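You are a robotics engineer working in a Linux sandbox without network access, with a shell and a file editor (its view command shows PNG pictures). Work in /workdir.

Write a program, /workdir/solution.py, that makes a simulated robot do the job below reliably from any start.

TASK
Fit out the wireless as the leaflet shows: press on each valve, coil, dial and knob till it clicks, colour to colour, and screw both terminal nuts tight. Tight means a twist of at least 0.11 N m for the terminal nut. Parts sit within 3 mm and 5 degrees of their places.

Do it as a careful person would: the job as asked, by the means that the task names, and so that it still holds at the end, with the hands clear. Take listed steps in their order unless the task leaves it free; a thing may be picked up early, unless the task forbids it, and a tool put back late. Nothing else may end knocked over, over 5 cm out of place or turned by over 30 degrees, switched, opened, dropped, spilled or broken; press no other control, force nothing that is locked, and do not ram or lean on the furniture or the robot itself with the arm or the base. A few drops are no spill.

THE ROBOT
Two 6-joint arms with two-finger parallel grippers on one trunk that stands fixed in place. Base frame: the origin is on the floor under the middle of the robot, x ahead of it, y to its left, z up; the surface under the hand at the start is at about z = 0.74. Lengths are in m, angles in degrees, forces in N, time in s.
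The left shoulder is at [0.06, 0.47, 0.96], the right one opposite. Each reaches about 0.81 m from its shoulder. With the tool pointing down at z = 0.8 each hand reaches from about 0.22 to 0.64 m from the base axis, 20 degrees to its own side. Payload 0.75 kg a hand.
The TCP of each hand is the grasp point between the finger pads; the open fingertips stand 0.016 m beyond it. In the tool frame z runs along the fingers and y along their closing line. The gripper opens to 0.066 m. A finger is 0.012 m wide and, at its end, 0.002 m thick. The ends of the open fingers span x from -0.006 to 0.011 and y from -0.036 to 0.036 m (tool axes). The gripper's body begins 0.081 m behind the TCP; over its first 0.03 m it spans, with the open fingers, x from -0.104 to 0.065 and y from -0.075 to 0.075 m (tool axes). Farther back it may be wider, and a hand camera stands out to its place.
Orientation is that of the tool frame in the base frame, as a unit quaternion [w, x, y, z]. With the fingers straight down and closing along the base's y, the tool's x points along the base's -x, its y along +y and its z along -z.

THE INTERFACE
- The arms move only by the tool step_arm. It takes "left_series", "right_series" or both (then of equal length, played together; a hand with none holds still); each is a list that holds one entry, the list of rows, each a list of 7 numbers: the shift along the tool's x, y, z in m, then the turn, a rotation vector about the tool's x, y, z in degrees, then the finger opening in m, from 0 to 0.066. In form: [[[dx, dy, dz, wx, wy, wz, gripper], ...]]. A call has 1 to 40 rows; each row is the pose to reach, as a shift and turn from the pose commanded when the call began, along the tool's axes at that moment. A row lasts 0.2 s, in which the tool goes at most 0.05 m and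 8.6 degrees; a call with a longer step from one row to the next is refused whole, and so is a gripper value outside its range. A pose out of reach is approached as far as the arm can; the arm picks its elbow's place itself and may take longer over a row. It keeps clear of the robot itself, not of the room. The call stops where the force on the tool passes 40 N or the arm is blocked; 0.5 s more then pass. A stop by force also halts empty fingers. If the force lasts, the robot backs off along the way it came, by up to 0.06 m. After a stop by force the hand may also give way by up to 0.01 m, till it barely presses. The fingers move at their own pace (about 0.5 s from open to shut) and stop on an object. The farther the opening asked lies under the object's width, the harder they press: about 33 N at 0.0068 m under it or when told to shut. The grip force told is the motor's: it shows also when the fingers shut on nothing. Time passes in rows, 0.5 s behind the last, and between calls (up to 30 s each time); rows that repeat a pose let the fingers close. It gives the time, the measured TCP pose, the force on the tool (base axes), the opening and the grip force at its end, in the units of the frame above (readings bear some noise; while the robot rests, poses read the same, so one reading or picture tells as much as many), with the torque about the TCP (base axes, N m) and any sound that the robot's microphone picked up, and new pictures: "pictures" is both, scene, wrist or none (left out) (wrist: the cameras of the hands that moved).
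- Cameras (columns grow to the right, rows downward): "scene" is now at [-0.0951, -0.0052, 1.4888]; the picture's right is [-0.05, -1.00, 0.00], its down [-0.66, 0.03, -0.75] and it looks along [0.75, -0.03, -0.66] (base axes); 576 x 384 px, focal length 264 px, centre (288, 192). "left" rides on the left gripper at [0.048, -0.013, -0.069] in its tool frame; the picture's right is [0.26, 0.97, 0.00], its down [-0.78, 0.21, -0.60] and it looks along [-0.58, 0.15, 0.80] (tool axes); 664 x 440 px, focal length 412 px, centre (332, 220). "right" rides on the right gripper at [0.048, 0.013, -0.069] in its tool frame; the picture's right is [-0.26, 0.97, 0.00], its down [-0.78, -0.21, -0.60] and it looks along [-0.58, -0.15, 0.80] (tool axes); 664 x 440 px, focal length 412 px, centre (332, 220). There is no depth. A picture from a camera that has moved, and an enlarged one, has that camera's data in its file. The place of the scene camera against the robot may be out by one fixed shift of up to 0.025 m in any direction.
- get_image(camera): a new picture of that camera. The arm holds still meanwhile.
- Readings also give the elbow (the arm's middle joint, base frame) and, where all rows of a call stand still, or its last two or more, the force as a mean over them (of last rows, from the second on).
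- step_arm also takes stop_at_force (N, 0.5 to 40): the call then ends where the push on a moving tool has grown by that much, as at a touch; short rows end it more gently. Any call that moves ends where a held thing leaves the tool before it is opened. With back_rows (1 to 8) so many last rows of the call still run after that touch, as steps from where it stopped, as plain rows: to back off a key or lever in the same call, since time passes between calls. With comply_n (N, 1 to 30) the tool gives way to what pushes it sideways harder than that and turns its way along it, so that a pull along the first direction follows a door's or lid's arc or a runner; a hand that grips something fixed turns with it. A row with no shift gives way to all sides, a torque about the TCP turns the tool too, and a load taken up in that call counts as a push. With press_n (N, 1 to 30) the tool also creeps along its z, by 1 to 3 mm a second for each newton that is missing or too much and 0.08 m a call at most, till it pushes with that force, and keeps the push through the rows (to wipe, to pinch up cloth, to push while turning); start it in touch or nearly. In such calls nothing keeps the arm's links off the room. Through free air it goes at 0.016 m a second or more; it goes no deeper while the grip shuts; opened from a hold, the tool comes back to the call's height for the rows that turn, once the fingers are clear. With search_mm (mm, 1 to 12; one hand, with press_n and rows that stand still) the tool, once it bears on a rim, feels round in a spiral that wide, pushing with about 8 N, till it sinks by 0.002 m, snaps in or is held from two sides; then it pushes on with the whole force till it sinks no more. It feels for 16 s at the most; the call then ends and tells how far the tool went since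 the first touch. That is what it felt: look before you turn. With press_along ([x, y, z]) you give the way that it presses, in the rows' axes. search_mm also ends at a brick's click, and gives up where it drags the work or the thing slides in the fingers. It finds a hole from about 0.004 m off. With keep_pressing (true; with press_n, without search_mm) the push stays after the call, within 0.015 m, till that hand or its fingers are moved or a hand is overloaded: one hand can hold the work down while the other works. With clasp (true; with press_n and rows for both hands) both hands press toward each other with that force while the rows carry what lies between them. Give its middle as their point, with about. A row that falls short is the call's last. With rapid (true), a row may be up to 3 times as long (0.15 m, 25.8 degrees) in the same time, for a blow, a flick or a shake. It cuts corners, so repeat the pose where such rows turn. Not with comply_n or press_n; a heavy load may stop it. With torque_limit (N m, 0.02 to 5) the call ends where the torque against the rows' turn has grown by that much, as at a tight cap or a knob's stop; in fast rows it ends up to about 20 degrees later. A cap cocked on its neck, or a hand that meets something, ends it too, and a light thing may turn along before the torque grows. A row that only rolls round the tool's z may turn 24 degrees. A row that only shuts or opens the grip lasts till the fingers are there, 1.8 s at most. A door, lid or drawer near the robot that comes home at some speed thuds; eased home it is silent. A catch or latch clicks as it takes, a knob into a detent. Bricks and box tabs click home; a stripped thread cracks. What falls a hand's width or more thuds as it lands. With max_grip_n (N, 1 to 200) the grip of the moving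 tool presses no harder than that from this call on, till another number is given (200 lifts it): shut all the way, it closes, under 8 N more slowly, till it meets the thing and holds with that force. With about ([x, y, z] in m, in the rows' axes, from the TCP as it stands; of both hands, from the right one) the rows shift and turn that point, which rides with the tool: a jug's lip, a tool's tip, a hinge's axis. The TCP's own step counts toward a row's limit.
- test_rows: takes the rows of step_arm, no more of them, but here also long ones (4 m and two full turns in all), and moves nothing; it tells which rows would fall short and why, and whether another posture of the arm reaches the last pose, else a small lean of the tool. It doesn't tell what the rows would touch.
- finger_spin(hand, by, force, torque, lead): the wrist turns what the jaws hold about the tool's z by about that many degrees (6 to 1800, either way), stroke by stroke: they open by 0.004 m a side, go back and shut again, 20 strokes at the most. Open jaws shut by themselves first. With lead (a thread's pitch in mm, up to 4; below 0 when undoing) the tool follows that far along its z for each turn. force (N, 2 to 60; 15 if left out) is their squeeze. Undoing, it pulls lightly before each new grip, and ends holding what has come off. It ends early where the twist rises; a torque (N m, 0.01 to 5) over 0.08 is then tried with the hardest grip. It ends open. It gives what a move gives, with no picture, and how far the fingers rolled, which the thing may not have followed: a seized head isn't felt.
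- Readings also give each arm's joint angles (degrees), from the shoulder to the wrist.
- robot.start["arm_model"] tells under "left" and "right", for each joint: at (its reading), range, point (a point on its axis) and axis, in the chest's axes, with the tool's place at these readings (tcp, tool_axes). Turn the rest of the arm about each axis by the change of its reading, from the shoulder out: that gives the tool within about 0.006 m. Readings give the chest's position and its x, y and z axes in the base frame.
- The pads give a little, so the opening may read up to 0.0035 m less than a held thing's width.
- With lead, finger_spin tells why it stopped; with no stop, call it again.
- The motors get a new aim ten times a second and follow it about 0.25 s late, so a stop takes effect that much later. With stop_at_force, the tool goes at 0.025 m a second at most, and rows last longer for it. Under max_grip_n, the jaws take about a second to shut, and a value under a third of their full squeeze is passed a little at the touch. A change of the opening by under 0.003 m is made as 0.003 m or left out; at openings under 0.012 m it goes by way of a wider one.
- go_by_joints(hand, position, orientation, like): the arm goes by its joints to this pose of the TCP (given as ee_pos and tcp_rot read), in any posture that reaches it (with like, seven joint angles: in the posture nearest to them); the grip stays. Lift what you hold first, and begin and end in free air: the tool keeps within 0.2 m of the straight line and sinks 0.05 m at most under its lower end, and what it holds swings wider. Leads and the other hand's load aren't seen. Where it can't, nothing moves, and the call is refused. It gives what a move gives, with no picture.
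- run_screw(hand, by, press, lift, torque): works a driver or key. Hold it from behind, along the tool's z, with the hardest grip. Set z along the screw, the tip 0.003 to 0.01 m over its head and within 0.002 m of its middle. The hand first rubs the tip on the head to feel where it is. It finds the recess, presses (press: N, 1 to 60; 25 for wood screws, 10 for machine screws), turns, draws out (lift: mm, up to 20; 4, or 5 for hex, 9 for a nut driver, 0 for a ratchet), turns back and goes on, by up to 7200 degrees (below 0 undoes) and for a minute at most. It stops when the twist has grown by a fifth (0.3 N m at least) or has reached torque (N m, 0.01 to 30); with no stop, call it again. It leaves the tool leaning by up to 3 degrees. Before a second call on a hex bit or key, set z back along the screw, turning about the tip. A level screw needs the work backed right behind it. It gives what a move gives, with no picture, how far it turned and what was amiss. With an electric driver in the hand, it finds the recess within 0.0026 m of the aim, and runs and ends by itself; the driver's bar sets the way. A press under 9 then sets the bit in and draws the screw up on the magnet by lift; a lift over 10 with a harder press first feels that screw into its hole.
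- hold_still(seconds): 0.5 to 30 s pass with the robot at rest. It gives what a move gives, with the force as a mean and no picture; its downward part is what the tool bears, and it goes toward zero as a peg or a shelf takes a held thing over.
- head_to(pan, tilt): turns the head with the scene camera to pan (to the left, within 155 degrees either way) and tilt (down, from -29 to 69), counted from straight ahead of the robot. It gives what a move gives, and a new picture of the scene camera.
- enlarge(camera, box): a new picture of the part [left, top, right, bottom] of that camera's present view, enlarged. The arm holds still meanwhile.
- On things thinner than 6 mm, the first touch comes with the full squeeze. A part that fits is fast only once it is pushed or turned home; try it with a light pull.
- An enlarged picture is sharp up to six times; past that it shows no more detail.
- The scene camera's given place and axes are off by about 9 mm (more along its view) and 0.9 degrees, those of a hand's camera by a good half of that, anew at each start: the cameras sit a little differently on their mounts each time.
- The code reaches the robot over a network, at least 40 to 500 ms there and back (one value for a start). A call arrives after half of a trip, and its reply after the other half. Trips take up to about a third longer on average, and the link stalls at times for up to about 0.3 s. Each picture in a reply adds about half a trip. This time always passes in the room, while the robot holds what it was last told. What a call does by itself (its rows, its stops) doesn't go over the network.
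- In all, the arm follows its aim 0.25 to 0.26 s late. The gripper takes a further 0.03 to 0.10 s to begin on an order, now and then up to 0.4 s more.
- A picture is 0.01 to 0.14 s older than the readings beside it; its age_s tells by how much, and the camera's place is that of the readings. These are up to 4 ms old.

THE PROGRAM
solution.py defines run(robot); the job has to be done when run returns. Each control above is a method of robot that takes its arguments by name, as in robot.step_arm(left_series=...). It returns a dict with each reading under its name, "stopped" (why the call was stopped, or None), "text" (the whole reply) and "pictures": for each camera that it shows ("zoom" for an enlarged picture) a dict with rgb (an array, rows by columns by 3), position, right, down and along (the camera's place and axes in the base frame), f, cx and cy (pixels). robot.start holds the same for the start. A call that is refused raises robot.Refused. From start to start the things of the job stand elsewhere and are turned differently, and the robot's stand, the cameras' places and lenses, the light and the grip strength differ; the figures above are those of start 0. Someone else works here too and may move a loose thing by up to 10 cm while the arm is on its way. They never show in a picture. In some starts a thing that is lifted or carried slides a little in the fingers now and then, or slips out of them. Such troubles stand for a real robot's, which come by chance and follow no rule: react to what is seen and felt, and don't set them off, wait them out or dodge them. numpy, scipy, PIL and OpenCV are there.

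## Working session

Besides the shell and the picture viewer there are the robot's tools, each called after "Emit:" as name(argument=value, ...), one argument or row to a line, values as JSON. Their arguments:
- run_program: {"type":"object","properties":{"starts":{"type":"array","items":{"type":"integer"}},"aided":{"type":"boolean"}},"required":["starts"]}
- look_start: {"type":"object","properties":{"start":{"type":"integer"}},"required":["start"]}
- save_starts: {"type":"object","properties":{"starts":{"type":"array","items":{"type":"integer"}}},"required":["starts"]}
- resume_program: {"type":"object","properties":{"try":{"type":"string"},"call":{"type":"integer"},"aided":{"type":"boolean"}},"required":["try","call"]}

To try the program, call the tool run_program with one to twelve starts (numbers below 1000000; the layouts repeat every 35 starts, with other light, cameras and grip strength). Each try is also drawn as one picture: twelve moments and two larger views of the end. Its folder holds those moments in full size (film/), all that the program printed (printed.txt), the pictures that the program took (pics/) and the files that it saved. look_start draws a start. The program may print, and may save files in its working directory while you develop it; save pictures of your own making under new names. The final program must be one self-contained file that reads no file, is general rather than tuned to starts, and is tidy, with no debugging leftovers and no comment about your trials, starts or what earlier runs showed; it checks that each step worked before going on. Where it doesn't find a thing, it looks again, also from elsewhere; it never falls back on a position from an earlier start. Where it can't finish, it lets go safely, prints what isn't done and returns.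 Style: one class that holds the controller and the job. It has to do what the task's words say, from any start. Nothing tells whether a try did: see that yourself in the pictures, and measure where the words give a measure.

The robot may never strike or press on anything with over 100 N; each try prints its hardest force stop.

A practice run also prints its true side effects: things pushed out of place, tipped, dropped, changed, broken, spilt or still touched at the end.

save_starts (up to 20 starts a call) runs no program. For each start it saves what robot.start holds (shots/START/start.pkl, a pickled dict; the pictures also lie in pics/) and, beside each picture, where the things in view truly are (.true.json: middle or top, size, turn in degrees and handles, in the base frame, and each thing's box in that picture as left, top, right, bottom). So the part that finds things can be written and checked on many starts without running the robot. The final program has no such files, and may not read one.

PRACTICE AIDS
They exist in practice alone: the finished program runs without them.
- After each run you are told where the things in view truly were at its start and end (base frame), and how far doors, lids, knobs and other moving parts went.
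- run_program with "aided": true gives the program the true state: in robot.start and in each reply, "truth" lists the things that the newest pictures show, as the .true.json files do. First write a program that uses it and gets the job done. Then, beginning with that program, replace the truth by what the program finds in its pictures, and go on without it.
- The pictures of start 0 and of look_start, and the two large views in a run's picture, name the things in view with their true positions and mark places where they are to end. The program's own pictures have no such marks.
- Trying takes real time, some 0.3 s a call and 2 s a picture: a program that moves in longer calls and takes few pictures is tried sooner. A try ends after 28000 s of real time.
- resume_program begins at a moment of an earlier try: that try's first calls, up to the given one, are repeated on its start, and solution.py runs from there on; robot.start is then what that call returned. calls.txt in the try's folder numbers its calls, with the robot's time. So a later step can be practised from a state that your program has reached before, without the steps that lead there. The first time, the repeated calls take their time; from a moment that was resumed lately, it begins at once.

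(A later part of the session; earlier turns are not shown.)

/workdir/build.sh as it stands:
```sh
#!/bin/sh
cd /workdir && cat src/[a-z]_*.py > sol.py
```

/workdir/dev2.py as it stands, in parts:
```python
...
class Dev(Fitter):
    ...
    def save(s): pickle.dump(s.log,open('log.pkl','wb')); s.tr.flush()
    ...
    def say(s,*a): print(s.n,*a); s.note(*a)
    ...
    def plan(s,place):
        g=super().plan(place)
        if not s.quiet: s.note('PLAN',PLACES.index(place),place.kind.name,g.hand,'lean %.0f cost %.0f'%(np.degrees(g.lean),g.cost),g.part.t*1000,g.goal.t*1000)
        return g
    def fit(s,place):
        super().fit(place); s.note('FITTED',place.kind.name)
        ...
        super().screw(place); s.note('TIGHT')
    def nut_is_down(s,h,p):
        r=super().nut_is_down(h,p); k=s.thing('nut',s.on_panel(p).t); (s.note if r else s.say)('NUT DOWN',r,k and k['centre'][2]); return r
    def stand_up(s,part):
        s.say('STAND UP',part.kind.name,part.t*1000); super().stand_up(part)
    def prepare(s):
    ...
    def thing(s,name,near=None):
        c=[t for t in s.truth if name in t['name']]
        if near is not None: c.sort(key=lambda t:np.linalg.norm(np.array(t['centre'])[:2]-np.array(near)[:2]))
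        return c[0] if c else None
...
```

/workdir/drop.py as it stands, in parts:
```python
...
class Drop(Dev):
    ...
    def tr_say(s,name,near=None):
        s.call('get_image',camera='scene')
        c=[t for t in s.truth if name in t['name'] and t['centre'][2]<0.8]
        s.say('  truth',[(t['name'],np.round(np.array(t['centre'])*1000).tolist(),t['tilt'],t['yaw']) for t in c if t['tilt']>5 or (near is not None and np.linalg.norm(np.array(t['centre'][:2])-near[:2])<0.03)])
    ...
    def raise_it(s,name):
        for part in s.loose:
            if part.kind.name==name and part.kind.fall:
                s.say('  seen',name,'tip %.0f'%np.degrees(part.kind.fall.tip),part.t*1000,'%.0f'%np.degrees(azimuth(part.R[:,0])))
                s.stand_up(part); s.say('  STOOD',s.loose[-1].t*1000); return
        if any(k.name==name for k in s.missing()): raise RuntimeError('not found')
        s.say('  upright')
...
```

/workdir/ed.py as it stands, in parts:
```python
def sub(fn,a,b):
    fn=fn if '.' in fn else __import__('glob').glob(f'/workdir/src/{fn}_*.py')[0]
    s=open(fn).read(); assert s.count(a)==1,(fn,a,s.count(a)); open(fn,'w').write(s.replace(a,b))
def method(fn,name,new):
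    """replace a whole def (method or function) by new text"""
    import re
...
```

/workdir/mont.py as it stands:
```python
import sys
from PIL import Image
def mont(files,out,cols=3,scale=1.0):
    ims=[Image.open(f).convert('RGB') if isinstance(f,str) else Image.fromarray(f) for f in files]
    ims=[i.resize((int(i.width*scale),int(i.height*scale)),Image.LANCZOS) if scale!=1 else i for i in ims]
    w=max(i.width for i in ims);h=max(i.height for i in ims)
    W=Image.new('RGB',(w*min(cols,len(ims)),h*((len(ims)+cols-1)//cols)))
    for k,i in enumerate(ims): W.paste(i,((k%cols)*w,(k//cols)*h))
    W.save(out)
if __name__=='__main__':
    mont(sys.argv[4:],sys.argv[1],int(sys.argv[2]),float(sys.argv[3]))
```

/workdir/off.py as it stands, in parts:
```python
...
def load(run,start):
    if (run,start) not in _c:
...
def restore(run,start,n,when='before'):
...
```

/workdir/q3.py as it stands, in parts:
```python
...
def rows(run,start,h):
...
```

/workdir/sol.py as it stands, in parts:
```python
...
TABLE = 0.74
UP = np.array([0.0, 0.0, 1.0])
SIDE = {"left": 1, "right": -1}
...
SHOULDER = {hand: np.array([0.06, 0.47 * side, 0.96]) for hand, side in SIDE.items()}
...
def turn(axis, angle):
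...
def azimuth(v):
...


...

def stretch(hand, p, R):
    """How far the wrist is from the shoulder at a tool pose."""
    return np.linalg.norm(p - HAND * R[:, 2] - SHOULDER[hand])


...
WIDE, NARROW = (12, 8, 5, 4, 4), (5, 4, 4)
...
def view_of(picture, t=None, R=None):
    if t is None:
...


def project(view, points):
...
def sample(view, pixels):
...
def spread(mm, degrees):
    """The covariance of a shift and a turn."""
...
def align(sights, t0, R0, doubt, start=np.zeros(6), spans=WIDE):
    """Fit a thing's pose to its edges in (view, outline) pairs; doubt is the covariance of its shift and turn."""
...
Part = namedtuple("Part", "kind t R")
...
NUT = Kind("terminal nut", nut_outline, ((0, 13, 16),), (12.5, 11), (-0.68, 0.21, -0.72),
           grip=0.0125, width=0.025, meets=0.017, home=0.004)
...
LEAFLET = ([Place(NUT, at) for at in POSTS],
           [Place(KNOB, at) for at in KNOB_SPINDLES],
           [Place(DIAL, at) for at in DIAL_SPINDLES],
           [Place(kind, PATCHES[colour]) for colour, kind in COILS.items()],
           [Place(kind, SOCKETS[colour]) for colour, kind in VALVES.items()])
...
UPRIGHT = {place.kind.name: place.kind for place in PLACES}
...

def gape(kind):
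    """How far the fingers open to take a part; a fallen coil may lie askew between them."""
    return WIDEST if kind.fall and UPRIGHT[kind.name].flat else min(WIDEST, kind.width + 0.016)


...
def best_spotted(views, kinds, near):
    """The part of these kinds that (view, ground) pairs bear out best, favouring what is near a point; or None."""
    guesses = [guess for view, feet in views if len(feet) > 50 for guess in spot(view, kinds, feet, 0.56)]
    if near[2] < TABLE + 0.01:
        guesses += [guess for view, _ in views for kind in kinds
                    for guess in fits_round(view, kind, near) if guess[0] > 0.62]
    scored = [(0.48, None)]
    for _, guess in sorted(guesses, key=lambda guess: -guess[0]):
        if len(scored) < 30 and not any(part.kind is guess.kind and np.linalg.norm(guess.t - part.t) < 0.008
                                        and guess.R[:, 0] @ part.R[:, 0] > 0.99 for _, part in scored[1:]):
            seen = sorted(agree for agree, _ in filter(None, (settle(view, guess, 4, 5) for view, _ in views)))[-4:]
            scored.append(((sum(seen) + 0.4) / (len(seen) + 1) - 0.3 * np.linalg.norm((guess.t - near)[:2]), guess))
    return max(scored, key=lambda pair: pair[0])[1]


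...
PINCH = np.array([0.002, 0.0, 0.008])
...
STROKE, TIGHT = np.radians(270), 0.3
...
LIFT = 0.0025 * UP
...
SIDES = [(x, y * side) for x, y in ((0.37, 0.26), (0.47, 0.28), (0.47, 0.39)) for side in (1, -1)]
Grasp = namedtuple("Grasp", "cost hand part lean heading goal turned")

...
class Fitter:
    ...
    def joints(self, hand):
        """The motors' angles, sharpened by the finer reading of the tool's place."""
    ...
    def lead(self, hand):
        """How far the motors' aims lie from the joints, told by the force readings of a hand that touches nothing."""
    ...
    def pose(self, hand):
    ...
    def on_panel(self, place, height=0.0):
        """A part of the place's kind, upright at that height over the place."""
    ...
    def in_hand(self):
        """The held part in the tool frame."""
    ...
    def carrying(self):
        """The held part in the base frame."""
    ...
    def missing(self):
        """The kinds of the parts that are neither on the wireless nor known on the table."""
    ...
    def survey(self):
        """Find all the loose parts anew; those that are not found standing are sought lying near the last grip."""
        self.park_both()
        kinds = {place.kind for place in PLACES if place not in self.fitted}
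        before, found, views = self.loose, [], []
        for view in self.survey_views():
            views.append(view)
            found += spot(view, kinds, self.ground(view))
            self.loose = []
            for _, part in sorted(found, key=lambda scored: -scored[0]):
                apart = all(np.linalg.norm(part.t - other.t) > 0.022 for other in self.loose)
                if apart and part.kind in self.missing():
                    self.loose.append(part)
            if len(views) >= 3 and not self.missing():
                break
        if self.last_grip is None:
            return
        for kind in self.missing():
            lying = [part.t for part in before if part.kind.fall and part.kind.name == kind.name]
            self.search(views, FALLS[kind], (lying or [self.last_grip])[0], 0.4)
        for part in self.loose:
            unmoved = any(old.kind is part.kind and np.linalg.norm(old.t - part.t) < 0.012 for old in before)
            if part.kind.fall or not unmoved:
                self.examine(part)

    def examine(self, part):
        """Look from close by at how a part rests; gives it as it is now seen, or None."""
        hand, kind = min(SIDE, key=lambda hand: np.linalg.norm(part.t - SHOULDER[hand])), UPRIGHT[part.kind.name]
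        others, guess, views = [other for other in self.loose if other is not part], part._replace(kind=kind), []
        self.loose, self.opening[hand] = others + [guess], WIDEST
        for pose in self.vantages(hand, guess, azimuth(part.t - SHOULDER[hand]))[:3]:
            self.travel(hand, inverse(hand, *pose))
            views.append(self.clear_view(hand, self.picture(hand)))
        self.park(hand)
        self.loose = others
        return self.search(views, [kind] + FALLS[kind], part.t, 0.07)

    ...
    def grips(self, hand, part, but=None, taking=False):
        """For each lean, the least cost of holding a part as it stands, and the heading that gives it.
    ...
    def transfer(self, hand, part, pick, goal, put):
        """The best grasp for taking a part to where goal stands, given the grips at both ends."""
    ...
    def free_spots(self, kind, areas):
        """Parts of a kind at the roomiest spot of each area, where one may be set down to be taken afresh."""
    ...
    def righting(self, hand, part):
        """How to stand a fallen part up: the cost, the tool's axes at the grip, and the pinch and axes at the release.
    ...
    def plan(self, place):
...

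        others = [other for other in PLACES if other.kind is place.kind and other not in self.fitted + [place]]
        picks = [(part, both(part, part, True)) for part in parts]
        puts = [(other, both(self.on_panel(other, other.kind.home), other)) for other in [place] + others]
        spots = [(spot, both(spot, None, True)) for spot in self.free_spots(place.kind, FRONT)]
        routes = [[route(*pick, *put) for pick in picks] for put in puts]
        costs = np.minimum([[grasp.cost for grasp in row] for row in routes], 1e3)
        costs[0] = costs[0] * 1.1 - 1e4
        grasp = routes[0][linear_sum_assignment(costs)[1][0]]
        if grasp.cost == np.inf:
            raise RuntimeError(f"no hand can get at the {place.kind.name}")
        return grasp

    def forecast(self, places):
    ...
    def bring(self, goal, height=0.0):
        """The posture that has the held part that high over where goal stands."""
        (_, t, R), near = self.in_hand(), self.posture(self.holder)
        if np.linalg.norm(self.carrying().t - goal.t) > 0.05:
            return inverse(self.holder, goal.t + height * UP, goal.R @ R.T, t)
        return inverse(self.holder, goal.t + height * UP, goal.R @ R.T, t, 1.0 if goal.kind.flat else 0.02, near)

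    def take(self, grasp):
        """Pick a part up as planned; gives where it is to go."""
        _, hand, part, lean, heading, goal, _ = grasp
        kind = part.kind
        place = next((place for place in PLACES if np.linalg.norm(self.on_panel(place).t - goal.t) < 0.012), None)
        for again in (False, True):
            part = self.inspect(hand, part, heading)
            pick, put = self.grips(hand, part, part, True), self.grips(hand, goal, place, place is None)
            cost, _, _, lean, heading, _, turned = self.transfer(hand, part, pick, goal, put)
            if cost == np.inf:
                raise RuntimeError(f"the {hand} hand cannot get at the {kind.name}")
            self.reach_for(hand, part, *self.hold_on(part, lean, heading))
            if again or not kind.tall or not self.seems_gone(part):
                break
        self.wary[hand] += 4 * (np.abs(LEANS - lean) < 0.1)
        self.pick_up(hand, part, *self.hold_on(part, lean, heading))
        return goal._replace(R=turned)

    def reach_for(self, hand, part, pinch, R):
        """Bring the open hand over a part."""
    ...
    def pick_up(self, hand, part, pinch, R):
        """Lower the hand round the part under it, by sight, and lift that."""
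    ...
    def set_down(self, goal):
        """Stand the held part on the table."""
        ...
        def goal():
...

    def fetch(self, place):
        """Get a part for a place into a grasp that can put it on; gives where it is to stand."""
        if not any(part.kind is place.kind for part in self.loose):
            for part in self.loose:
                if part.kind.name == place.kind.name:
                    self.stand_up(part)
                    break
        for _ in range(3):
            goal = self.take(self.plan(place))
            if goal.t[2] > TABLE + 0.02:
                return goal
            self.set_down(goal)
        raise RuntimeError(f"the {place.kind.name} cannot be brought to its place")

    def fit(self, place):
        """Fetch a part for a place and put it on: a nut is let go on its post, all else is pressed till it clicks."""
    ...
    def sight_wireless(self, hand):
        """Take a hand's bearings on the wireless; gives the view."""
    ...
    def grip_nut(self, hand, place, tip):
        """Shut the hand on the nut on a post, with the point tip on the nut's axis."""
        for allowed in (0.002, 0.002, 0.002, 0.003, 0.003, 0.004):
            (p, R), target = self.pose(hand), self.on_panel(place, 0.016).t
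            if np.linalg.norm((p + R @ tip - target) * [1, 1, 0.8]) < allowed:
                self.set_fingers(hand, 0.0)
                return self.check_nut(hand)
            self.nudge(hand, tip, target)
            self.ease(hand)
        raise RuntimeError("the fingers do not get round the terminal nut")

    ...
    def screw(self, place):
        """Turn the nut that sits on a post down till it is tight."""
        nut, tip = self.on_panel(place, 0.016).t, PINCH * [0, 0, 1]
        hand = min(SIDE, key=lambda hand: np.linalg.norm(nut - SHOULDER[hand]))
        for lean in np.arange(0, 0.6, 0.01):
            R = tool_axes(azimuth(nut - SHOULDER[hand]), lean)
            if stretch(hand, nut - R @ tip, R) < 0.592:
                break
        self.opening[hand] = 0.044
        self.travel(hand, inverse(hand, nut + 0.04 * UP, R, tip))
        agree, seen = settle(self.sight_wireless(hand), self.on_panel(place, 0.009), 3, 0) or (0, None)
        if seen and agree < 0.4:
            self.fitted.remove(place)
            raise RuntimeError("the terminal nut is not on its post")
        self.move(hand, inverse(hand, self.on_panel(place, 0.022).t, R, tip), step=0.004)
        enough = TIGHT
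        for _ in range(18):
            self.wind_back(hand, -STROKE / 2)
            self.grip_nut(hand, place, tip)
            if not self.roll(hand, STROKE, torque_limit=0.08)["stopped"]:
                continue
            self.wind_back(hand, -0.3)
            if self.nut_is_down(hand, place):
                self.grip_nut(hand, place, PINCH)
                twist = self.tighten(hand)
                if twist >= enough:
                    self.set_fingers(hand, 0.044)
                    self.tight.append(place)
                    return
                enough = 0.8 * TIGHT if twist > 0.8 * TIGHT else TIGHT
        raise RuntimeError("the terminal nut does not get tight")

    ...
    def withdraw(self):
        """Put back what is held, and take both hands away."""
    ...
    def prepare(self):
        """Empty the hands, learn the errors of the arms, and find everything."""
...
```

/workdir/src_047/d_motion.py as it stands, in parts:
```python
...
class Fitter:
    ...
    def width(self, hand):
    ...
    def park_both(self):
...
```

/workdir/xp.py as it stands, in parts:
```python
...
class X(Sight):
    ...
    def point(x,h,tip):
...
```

View /workdir/v/n2.png

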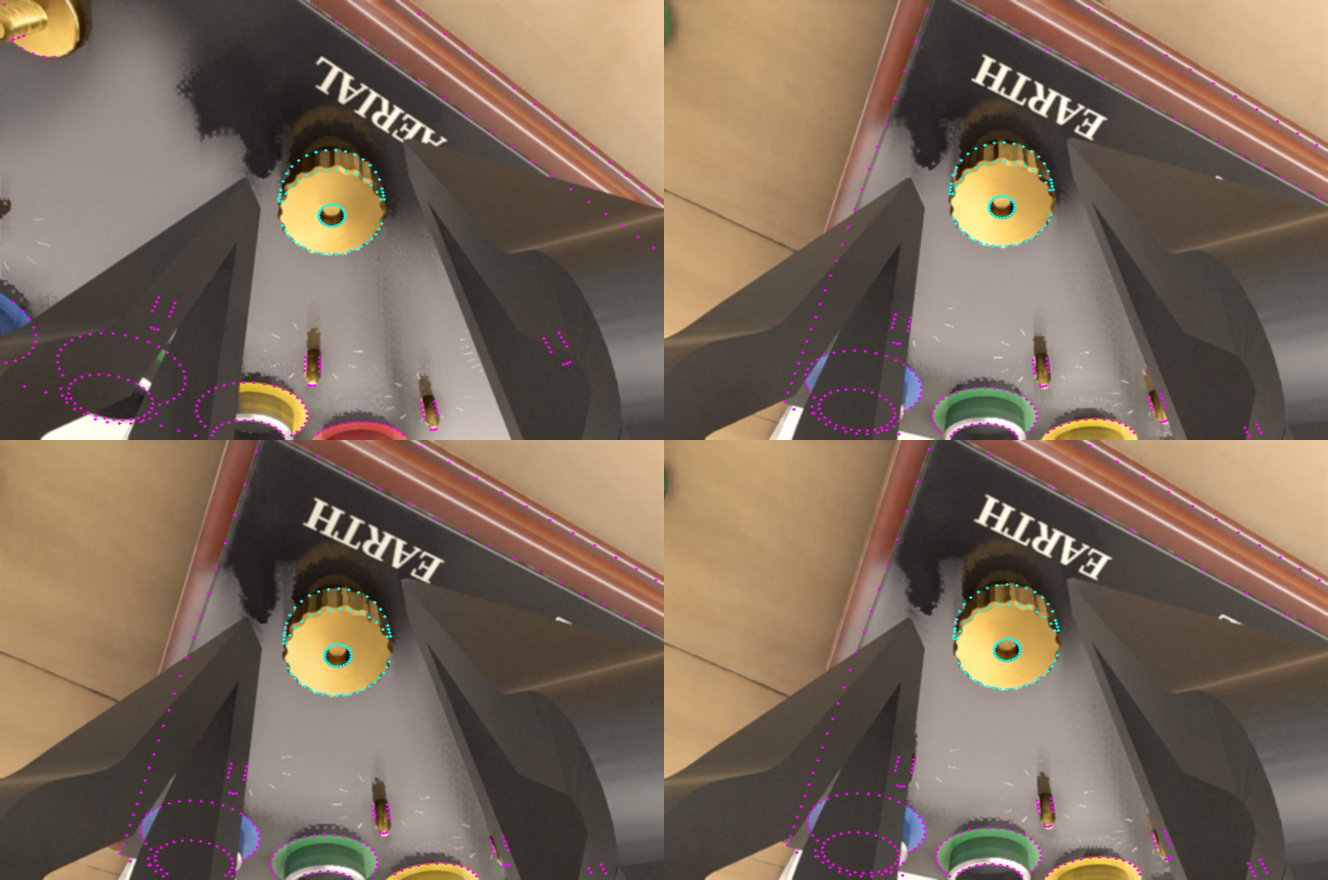

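```bash
cd /workdir; cat > n3.py <<'EOF'
from off import *
import sys
run,st,a,b=map(int,sys.argv[1:5]); L=load(run,st)
for e in L[a:b]:
    if 'screw' in e['by'] and e['name']=='step_arm':
        f=restore(run,st,e['n']+1); h='left' if 'left_series' in e['args'] else 'right'
        p,R=f.pose(h); place=min(LEAFLET[0],key=lambda q:np.linalg.norm(f.on_panel(q).t-p)); d=p+R@(PINCH*[0,0,1])-f.on_panel(place,.016).t
        r=turn(2,azimuth(p-SHOULDER[h])); rows=np.array(e['args'][h+'_series'][0])
        print(e['n'],e['by'][-4:-2],'miss',d@r*1000,'q',np.degrees(f.joints(h)),'lead',np.round(np.degrees(f.lead(h))[:3],2)*10,'row',(R@rows[-1,:3])@r*1000,'str %.3f'%stretch(h,p,R),e['stopped'] and 'STOP')
EOF
python3 n3.py 49 136 100 130 | sed 's/  */ /g'
```

```text
101 ['grip_nut', 'ease'] miss [-0.1 0.2 -2. ] q [ 39. 59.8 37.8 2.7 82.9 -134.7] lead [-0.7 6.3 -1.5] row [-1.5 -1.3 -7.2] str 0.589 None
102 ['screw', 'grip_nut'] miss [ 0. 0.4 -2.5] q [ 39. 59.8 37.9 2.8 82.7 134.8] lead [-1. -0.4 0.5] row [0. 0. 0.] str 0.589 None
103 ['finish', 'screw'] miss [-0.4 0.4 -2.4] q [ 39. 59.8 37.9 2.8 82.9 135.1] lead [ 0.1 -1.3 -1.4] row [0. 0. 0.] str 0.589 None
104 ['screw', 'wind_back'] miss [-0.9 -0.2 -2.4] q [ 39. 59.8 37.9 2.7 82.9 -134.6] lead [-0.8 -1.5 1.7] row [0. 0. 0.] str 0.589 None
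105 ['screw', 'wind_back'] miss [ 1.1 -0.1 4.9] q [ 39. 59.7 36.6 2.7 84. -134.7] lead [-1.8 4.1 -1.9] row [0. 0. 0.] str 0.591 None
106 ['screw', 'grip_nut'] miss [ 0.8 -0. 3.2] q [ 39. 59.7 36.9 2.6 83.7 -134.7] lead [-0.3 -6. -0.9] row [1.2 0.5 4.3] str 0.590 None
107 ['grip_nut', 'ease'] miss [-1.4 0.5 -1.8] q [ 39.1 59.7 37.9 2.6 83.1 -134.6] lead [ 2.2 -7.7 1. ] row [0.6 1.4 5. ] str 0.589 None
108 ['screw', 'grip_nut'] miss [-1.9 0.7 -3.8] q [ 39.1 59.7 38.3 2.7 82.8 -134.6] lead [-2. -5.8 -0.5] row [-1.2 0.2 -3.6] str 0.589 None
109 ['grip_nut', 'ease'] miss [-1.6 0.5 -3.4] q [ 39.1 59.7 38.2 2.7 82.8 -134.7] lead [-2. -1.3 -3.1] row [-0.6 -1. -2.9] str 0.589 None
110 ['screw', 'grip_nut'] miss [-1.3 0.6 -2.9] q [ 39.1 59.7 38.2 2.7 82.8 -134.7] lead [-2.4 -5.5 -2.6] row [ 1.1 -0.4 -1. ] str 0.589 None
111 ['grip_nut', 'ease'] miss [-1. 0.9 -2.5] q [ 39.1 59.7 38.1 2.7 82.8 -134.7] lead [ 0.2 5.2 -2.5] row [-0.8 1. -0.2] str 0.589 None
112 ['screw', 'grip_nut'] miss [-0.5 -0.6 -3.1] q [ 38.9 60.1 37.4 2.8 83.2 127.4] lead [-1.3 5.6 -2.1] row [0. 0. 0.] str 0.590 None
113 ['finish', 'screw'] miss [-0.2 -0.6 -3.9] q [ 38.9 60.1 37.5 2.8 83. 126. ] lead [ 3. -0.9 2.4] row [0. 0. 0.] str 0.590 STOP
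114 ['screw', 'wind_back'] miss [-1. -1.7 -4.5] q [ 38.8 60.1 37.7 2.7 83.1 -18.2] lead [-0.3 0.1 2.1] row [0. 0. 0.] str 0.589 None
115 ['screw', 'wind_back'] miss [-1.1 -1.9 -4.4] q [ 38.8 60.1 37.7 2.7 83.1 -18.2] lead [-0.3 0.1 2.1] row [0. 0. 0.] str 0.589 None
117 ['screw', 'grip_nut'] miss [ 6.2 1.3 10.8] q [ 39.2 61.8 31. 2.6 87.1 -18.3] lead [-0.8 4.3 -0.3] row [5.8 5.1 6.4] str 0.597 None
118 ['grip_nut', 'ease'] miss [4.5 1.1 6.6] q [ 39.2 61.8 31.7 2.6 86.8 -18.6] lead [-1.7 -7.4 -1. ] row [ 2.2 -1. 9.3] str 0.596 None
119 ['screw', 'grip_nut'] miss [4.9 0.9 5.7] q [ 39.2 61.9 31.9 2.6 86.5 -18.8] lead [ 0.2 -4. 1. ] row [-1.9 -2.6 0.3] str 0.596 None
120 ['grip_nut', 'ease'] miss [ 1.6 1.3 -2.6] q [ 39.2 61.8 33.5 2.7 85.6 -19.1] lead [ -0.1 -13. -1.6] row [ 0.4 2.2 -1.6] str 0.594 None
121 ['screw', 'grip_nut'] miss [ 0.7 1.5 -4.1] q [ 39.2 61.7 34.1 2.7 85.3 -19.2] lead [-0.8 -2.5 -3. ] row [-1.6 -0.5 -0.8] str 0.594 None
122 ['grip_nut', 'ease'] miss [ 1.1 -0.9 -3.2] q [ 39. 61.7 33.9 2.7 85.4 -19.4] lead [-1. -5.5 -4.5] row [-1.2 -0.6 -7.3] str 0.594 None
123 ['screw', 'grip_nut'] miss [-0.5 -1.1 -6.3] q [ 39. 61.7 34.5 2.7 85.1 -19.4] lead [ 0.8 -3.5 -2.8] row [ 0.7 -2.5 2. ] str 0.593 None
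124 ['grip_nut', 'ease'] miss [ 1.2 1.7 -0.7] q [ 39.3 61.6 33.5 2.6 85.8 -19.1] lead [-0.4 1.7 -1.9] row [-1.5 0.7 -4.2] str 0.594 None
125 ['screw', 'grip_nut'] miss [3.3 2. 6.2] q [ 39.3 61.6 32.3 2.6 86.7 -19. ] lead [ 0.1 6.4 -0.2] row [0.6 3.9 2.1] str 0.595 None
126 ['grip_nut', 'ease'] miss [3. 0. 4.5] q [ 39.1 61.7 32.4 2.6 86.5 -19.3] lead [0.9 1.1 2.3] row [-0.1 -1.3 1.5] str 0.595 None
127 ['screw', 'grip_nut'] miss [ 2.5 -0.2 3. ] q [ 39.1 61.7 32.8 2.6 86.3 -19.3] lead [ 0.7 -4.3 -0.3] row [-0.1 -3.1 -1.2] str 0.595 None
128 ['grip_nut', 'ease'] miss [-14. 0.2 130.6] q [ 39.1 54.1 23. 2.6 102.7 -20.4] lead [0.2 5.3 1.1] row [1.6 2.6 6.4] str 0.602 None
```

```bash
cd /workdir; cat > e2.py <<'EOF'
from ed import *
method('h','nut_is_down','''
    def nut_height(self, hand, place):
        """How high over the panel the nut on a post is seen to stand."""
        sights, doubt = [(self.sight_wireless(hand), NUT.outline)], spread([0.3, 0.3, 3], 0.3)
        guesses = [self.on_panel(place, height) for height in (0.004, 0.007, 0.01)]
        fits = [align(sights, t, R, doubt, spans=WIDE[1:]) for _, t, R in guesses]
        return (max(fits, key=lambda fit: fit.agree).t - self.on_panel(place).t)[2]
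''')
sub('h','''        enough = TIGHT
        for _ in range(18):''','''        enough, allowed = TIGHT, 0.002
        for _ in range(18):''')
sub('h','''            if self.nut_is_down(hand, place):
''','''            allowed += 0.001
            if self.nut_height(hand, place) < NUT.home + allowed:
''')
sub('h','''"""Turn the nut that sits on a post down till it is tight."""''','''"""Turn the nut that sits on a post down till it is felt to be tight and seen to be down.

        The more often it is felt to stop, the less exactly it has to be seen down.
        """''')
sub('h','(0.002, 0.002, 0.002, 0.003, 0.003, 0.004)','(0.002, 0.002, 0.003, 0.003, 0.004, 0.004, 0.004)')
method('h','stand_up','''
    def make_room(self, part):
        """Move a standing neighbour away from a part that cannot be got at."""
        near = [other for other in self.loose if 0 < apart(other, part) < 0.15 and not other.kind.fall]
        for other in sorted(near, key=partial(apart, part)):
            picks = {hand: self.grips(hand, other, other, True) for hand in SIDE}
            grasps = [self.transfer(hand, other, picks[hand], spot, self.grips(hand, spot, None, True))
                      for spot in self.free_spots(other.kind, ASIDE) for hand in SIDE if apart(spot, part) > 0.16]
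            if grasps := [grasp for grasp in grasps if grasp.cost < np.inf]:
                return self.set_down(self.take(min(grasps, key=lambda grasp: grasp.cost)))
        raise RuntimeError(f"the {part.kind.name} cannot be got at")

    def turn_over(self, part):
        """Take one step towards standing a fallen part up, and see how it rests then."""
        hand, pinch = nearer_hand(part.t), part.kind.fall.pinch + LIFT
        cost, R, end = self.righting(hand, part)
        if cost == np.inf:
            return self.make_room(part)
        self.reach_for(hand, part, pinch, R)
        self.pick_up(hand, part, pinch, R)
        kind, t, axes = self.in_hand()
        self.set_down(Part(kind, end[0] + end[1] @ (t - PINCH), end[1] @ axes))
        if self.examine(self.loose[-1]) is None:
            raise RuntimeError(f"the {kind.name} is not where it was put")
''')
method('h','fetch','''
    def fetch(self, place):
        """Get a part for a place into a grasp that can put it on; gives where it is to stand."""
        for _ in range(10):
            parts = [part for part in self.loose if part.kind.name == place.kind.name]
            if parts and all(part.kind.fall for part in parts):
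                self.turn_over(parts[0])
            elif (grasp := self.plan(place)).cost == np.inf:
                self.make_room(grasp.part)
            elif grasp.goal.t[2] < TABLE + 0.02:
                self.set_down(self.take(grasp))
            else:
                return self.take(grasp)
        raise RuntimeError(f"the {place.kind.name} cannot be brought to its place")
''')
sub('g','''        grasp = routes[0][linear_sum_assignment(costs)[1][0]]
        if grasp.cost == np.inf:
            raise RuntimeError(f"no hand can get at the {place.kind.name}")
        return grasp
''','''        return routes[0][linear_sum_assignment(costs)[1][0]]
''')
sub('h','''        hand = min(SIDE, key=lambda hand: np.linalg.norm(nut - SHOULDER[hand]))
''','''        hand = nearer_hand(nut)
''')
sub('f','''        hand, kind = min(SIDE, key=lambda hand: np.linalg.norm(part.t - SHOULDER[hand])), UPRIGHT[part.kind.name]
''','''        hand, kind = nearer_hand(part.t), UPRIGHT[part.kind.name]
''')
sub('f','''                apart = all(np.linalg.norm(part.t - other.t) > 0.022 for other in self.loose)
                if apart and part.kind in self.missing():
''','''                if part.kind in self.missing() and all(apart(part, other) > 0.022 for other in self.loose):
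''')
sub('f','''old.kind is part.kind and np.linalg.norm(old.t - part.t) < 0.012 for''','''old.kind is part.kind and apart(old, part) < 0.012 for''')
sub('a','''def stretch(hand, p, R):''','''def nearer_hand(point):
    return "left" if point[1] > 0 else "right"


def stretch(hand, p, R):''')
sub('c','''def gape(kind):''','''def apart(part, other):
    return np.linalg.norm(part.t - other.t)


def gape(kind):''')
sub('c','''not any(part.kind is guess.kind and np.linalg.norm(guess.t - part.t) < 0.008
''','''not any(part.kind is guess.kind and apart(guess, part) < 0.008
''')
sub('h','''if np.linalg.norm(self.carrying().t - goal.t) > 0.05:''','''if apart(self.carrying(), goal) > 0.05:''')
sub('h','''if np.linalg.norm(self.on_panel(place).t - goal.t) < 0.012), None)''','''if apart(self.on_panel(place), goal) < 0.012), None)''')
sub('d','''Grasp = namedtuple(''','''ASIDE = [(x, 0.51 * side) for x in (0.44, 0.54, 0.64) for side in (1, -1)] + SIDES
Grasp = namedtuple(''')
sub('dev2.py','''    def nut_is_down(s,h,p):
        r=super().nut_is_down(h,p); k=s.thing('nut',s.on_panel(p).t); (s.note if r else s.say)('NUT DOWN',r,k and k['centre'][2]); return r
    def stand_up(s,part):
        s.say('STAND UP',part.kind.name,part.t*1000); super().stand_up(part)''','''    def nut_height(s,h,p):
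        r=super().nut_height(h,p); k=s.thing('nut',s.on_panel(p).t); (s.note if r<.007 else s.say)('NUT at %.1f'%(r*1000),k and k['centre'][2]); return r
    def make_room(s,part):
        s.say('MAKE ROOM',part.kind.name,part.t*1000); super().make_room(part); s.say('  moved',s.loose[-1].kind.name,s.loose[-1].t*1000)
    def turn_over(s,part):
        s.say('TURN OVER',part.kind.name,part.t*1000,'tip %.0f'%np.degrees(part.kind.fall.tip)); super().turn_over(part)''')
sub('drop.py','''        for part in s.loose:
            if part.kind.name==name and part.kind.fall:
                s.say('  seen',name,'tip %.0f'%np.degrees(part.kind.fall.tip),part.t*1000,'%.0f'%np.degrees(azimuth(part.R[:,0])))
                s.stand_up(part); s.say('  STOOD',s.loose[-1].t*1000); return
''','''        for _ in range(9):
            c=[p for p in s.loose if p.kind.name==name and p.kind.fall]
            if c: s.turn_over(c[0])
''')
EOF
python3 e2.py; ./build.sh; awk 'length>120' src/*.py; cat > m1.py <<'EOF'
from off import *
import sys
def sim(run,st,n):
    f=restore(run,st,n); part=[p for p in f.loose if p.kind.fall][0]; print(part.kind.name,part.t*1000,np.degrees(azimuth(part.R[:,1])))
    def take(g): print('  move',g.part.kind.name,g.part.t*1000,'->',g.goal.t*1000,g.hand,'%.0f'%g.cost); f.loose=[p for p in f.loose if p is not g.part]; return g.goal._replace(R=g.turned)
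    f.take=take; f.set_down=f.loose.append
    f.set_down=lambda g:f.loose.append(g)
    for _ in range(6):
        c=f.righting(nearer_hand(part.t),part)[0]; print(' cost',c)
        if c<np.inf: break
        try: f.make_room(part)
        except RuntimeError as e: print(e); break
sim(49,138,196); sim(48,12,117); sim(48,10,136)
EOF
python3 m1.py; python3 mont.py v/a.png 2 1 runs/049_start138/film/*11* start0/pics/000_scene.png 2>&1 | tail -1; ls runs/049_start138/film
```

```text
terminal nut [ 525.8 -267.6  737.9] 23.34726341643932
 cost inf
  move green valve [ 547.1 -287.   737.8] -> [ 470. -510.  740.] right 0
 cost 13.07716777168948
blue valve [ 694.5 -298.3  738.2] -108.52850591932213
 cost inf
  move yellow valve [ 655.8 -325.5  735.3] -> [ 470. -510.  740.] right 2
 cost 10.134178052538402
orange coil [796.5 345.2 737.7] -150.19180810846933
 cost inf
  move purple coil [724.2 329.7 737.3] -> [470. 510. 740.] left 3
 cost inf
the orange coil cannot be got at
00_0s.png
01_22s.png
02_50s.png
03_74s.png
04_101s.png
05_128s.png
06_175s.png
07_220s.png
08_271s.png
09_338s.png
10_441s.png
11_540s.png
```

View /workdir/v/a.png

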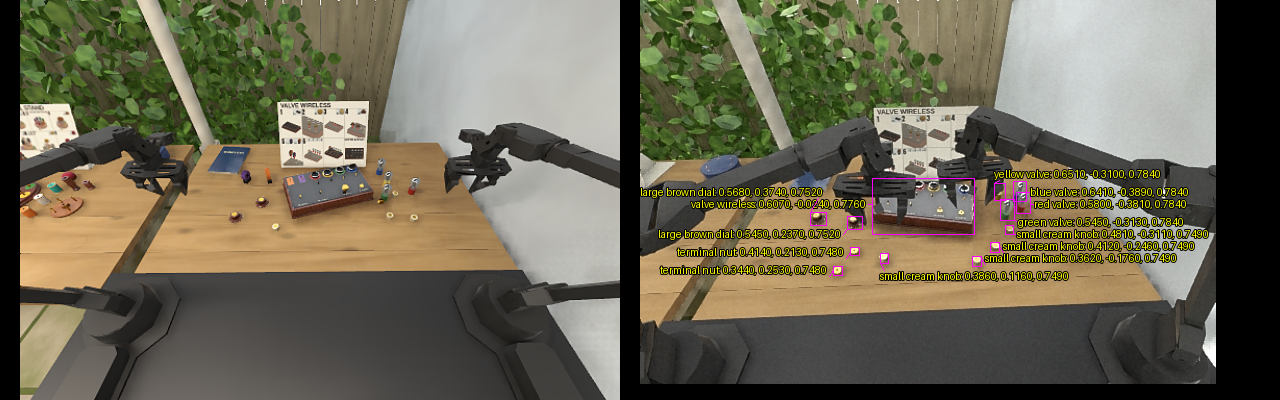

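```bash
cd /workdir; cat > m2.py <<'EOF'
from off import *
ims=[]
for n in range(35):
    s=pickle.load(open(f'shots/{n}/start.pkl','rb')); v=view_of(s['pictures']['scene'])
    X,Y=np.meshgrid(np.linspace(1.0,0.15,128),np.linspace(.8,-.8,240),indexing='ij'); P=np.stack([X,Y,0*X+TABLE],2)
    im=np.ascontiguousarray(sample(v,project(v,P)).clip(0,255).astype(np.uint8))
    for x,y in ASIDE[:6]: cv2.circle(im,(int((.8-y)*150),int((1-x)*150)),6,(255,0,255),1)
    ims.append(im)
cv2.imwrite('v/a.png',np.vstack([np.hstack(ims[k:k+5]) for k in range(0,35,5)])[...,::-1])
EOF
python3 m2.py
```

```text
(no output)
```

View /workdir/v/a.png

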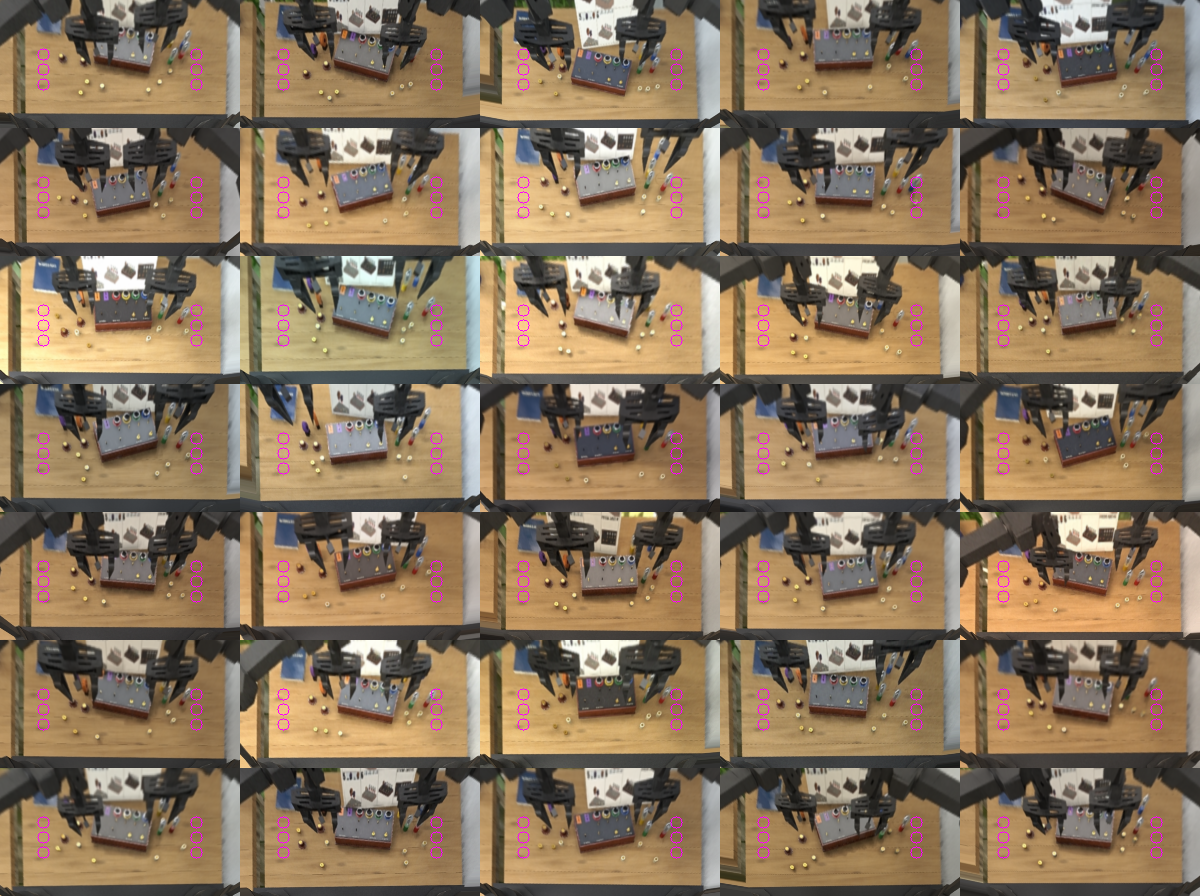

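```bash
cd /workdir; sed -i 's/for x in (0.44, 0.54, 0.64) for side/for x in (0.42, 0.52, 0.62) for side/' src/d_motion.py; ./build.sh
cat > slip.py <<'EOF'
from drop import *
class Slipped(Exception): pass
class Slip(Drop):
    armed=False; which=(3,3)
    def call(s,name,**k):
        if name=='step_arm' and s.armed and s.holder and any(f.name=='travel' for f in traceback.extract_stack()):
            h=s.holder; rows=k[h+'_series'][0]; n=int(s.rng.integers(1,max(2,len(rows)-1)))
            rows=[list(r) for r in rows[:n+3]]
            for r in rows[n:]: r[6]=min(.066,s.width(h)+0.008)
            s.armed=False; super().call(name,**{h+'_series':[rows]})
            s.last_grip,s.holder=s.carrying().t,None; s.aim[h]=s.joints(h)+s.lead(h); s.say('  slip at',s.last_grip*1000,n); raise Slipped
        return super().call(name,**k)
    def run(s):
        s.prepare(); s.rng=np.random.default_rng(int(s.robot.start['left_ee_pos'][0]*1e4))
        for place in s.places():
            try:
                s.park_both(); s.armed=True; s.fit(place)
            except Slipped: pass
            except RuntimeError as e: s.say('fail',e)
            s.armed=False; s.ready=False; s.withdraw(); s.tr_say(place.kind.name)
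            ok=s.attempt(s.raise_it,place.kind.name)
            s.withdraw(); s.tr_say(place.kind.name,s.loose[-1].t); s.save()
            if not ok: s.say('GIVE UP')
        s.save()
    def attempt(s,step,*a):
        for _ in range(2):
            try:
                if not s.ready: s.prepare()
                s.park_both(); step(*a); return True
            except (RuntimeError,s.robot.Refused) as e:
                s.say('MISHAP',str(e)[:150]); s.ready=False; s.save()
        return False
    def places(s): return LEAFLET[3]
EOF
cat > solution.py <<'EOF'
import sys; sys.path.insert(0,'/workdir')
from slip import *
def run(robot): Slip(robot).run()
EOF
```

```text
(no output)
```

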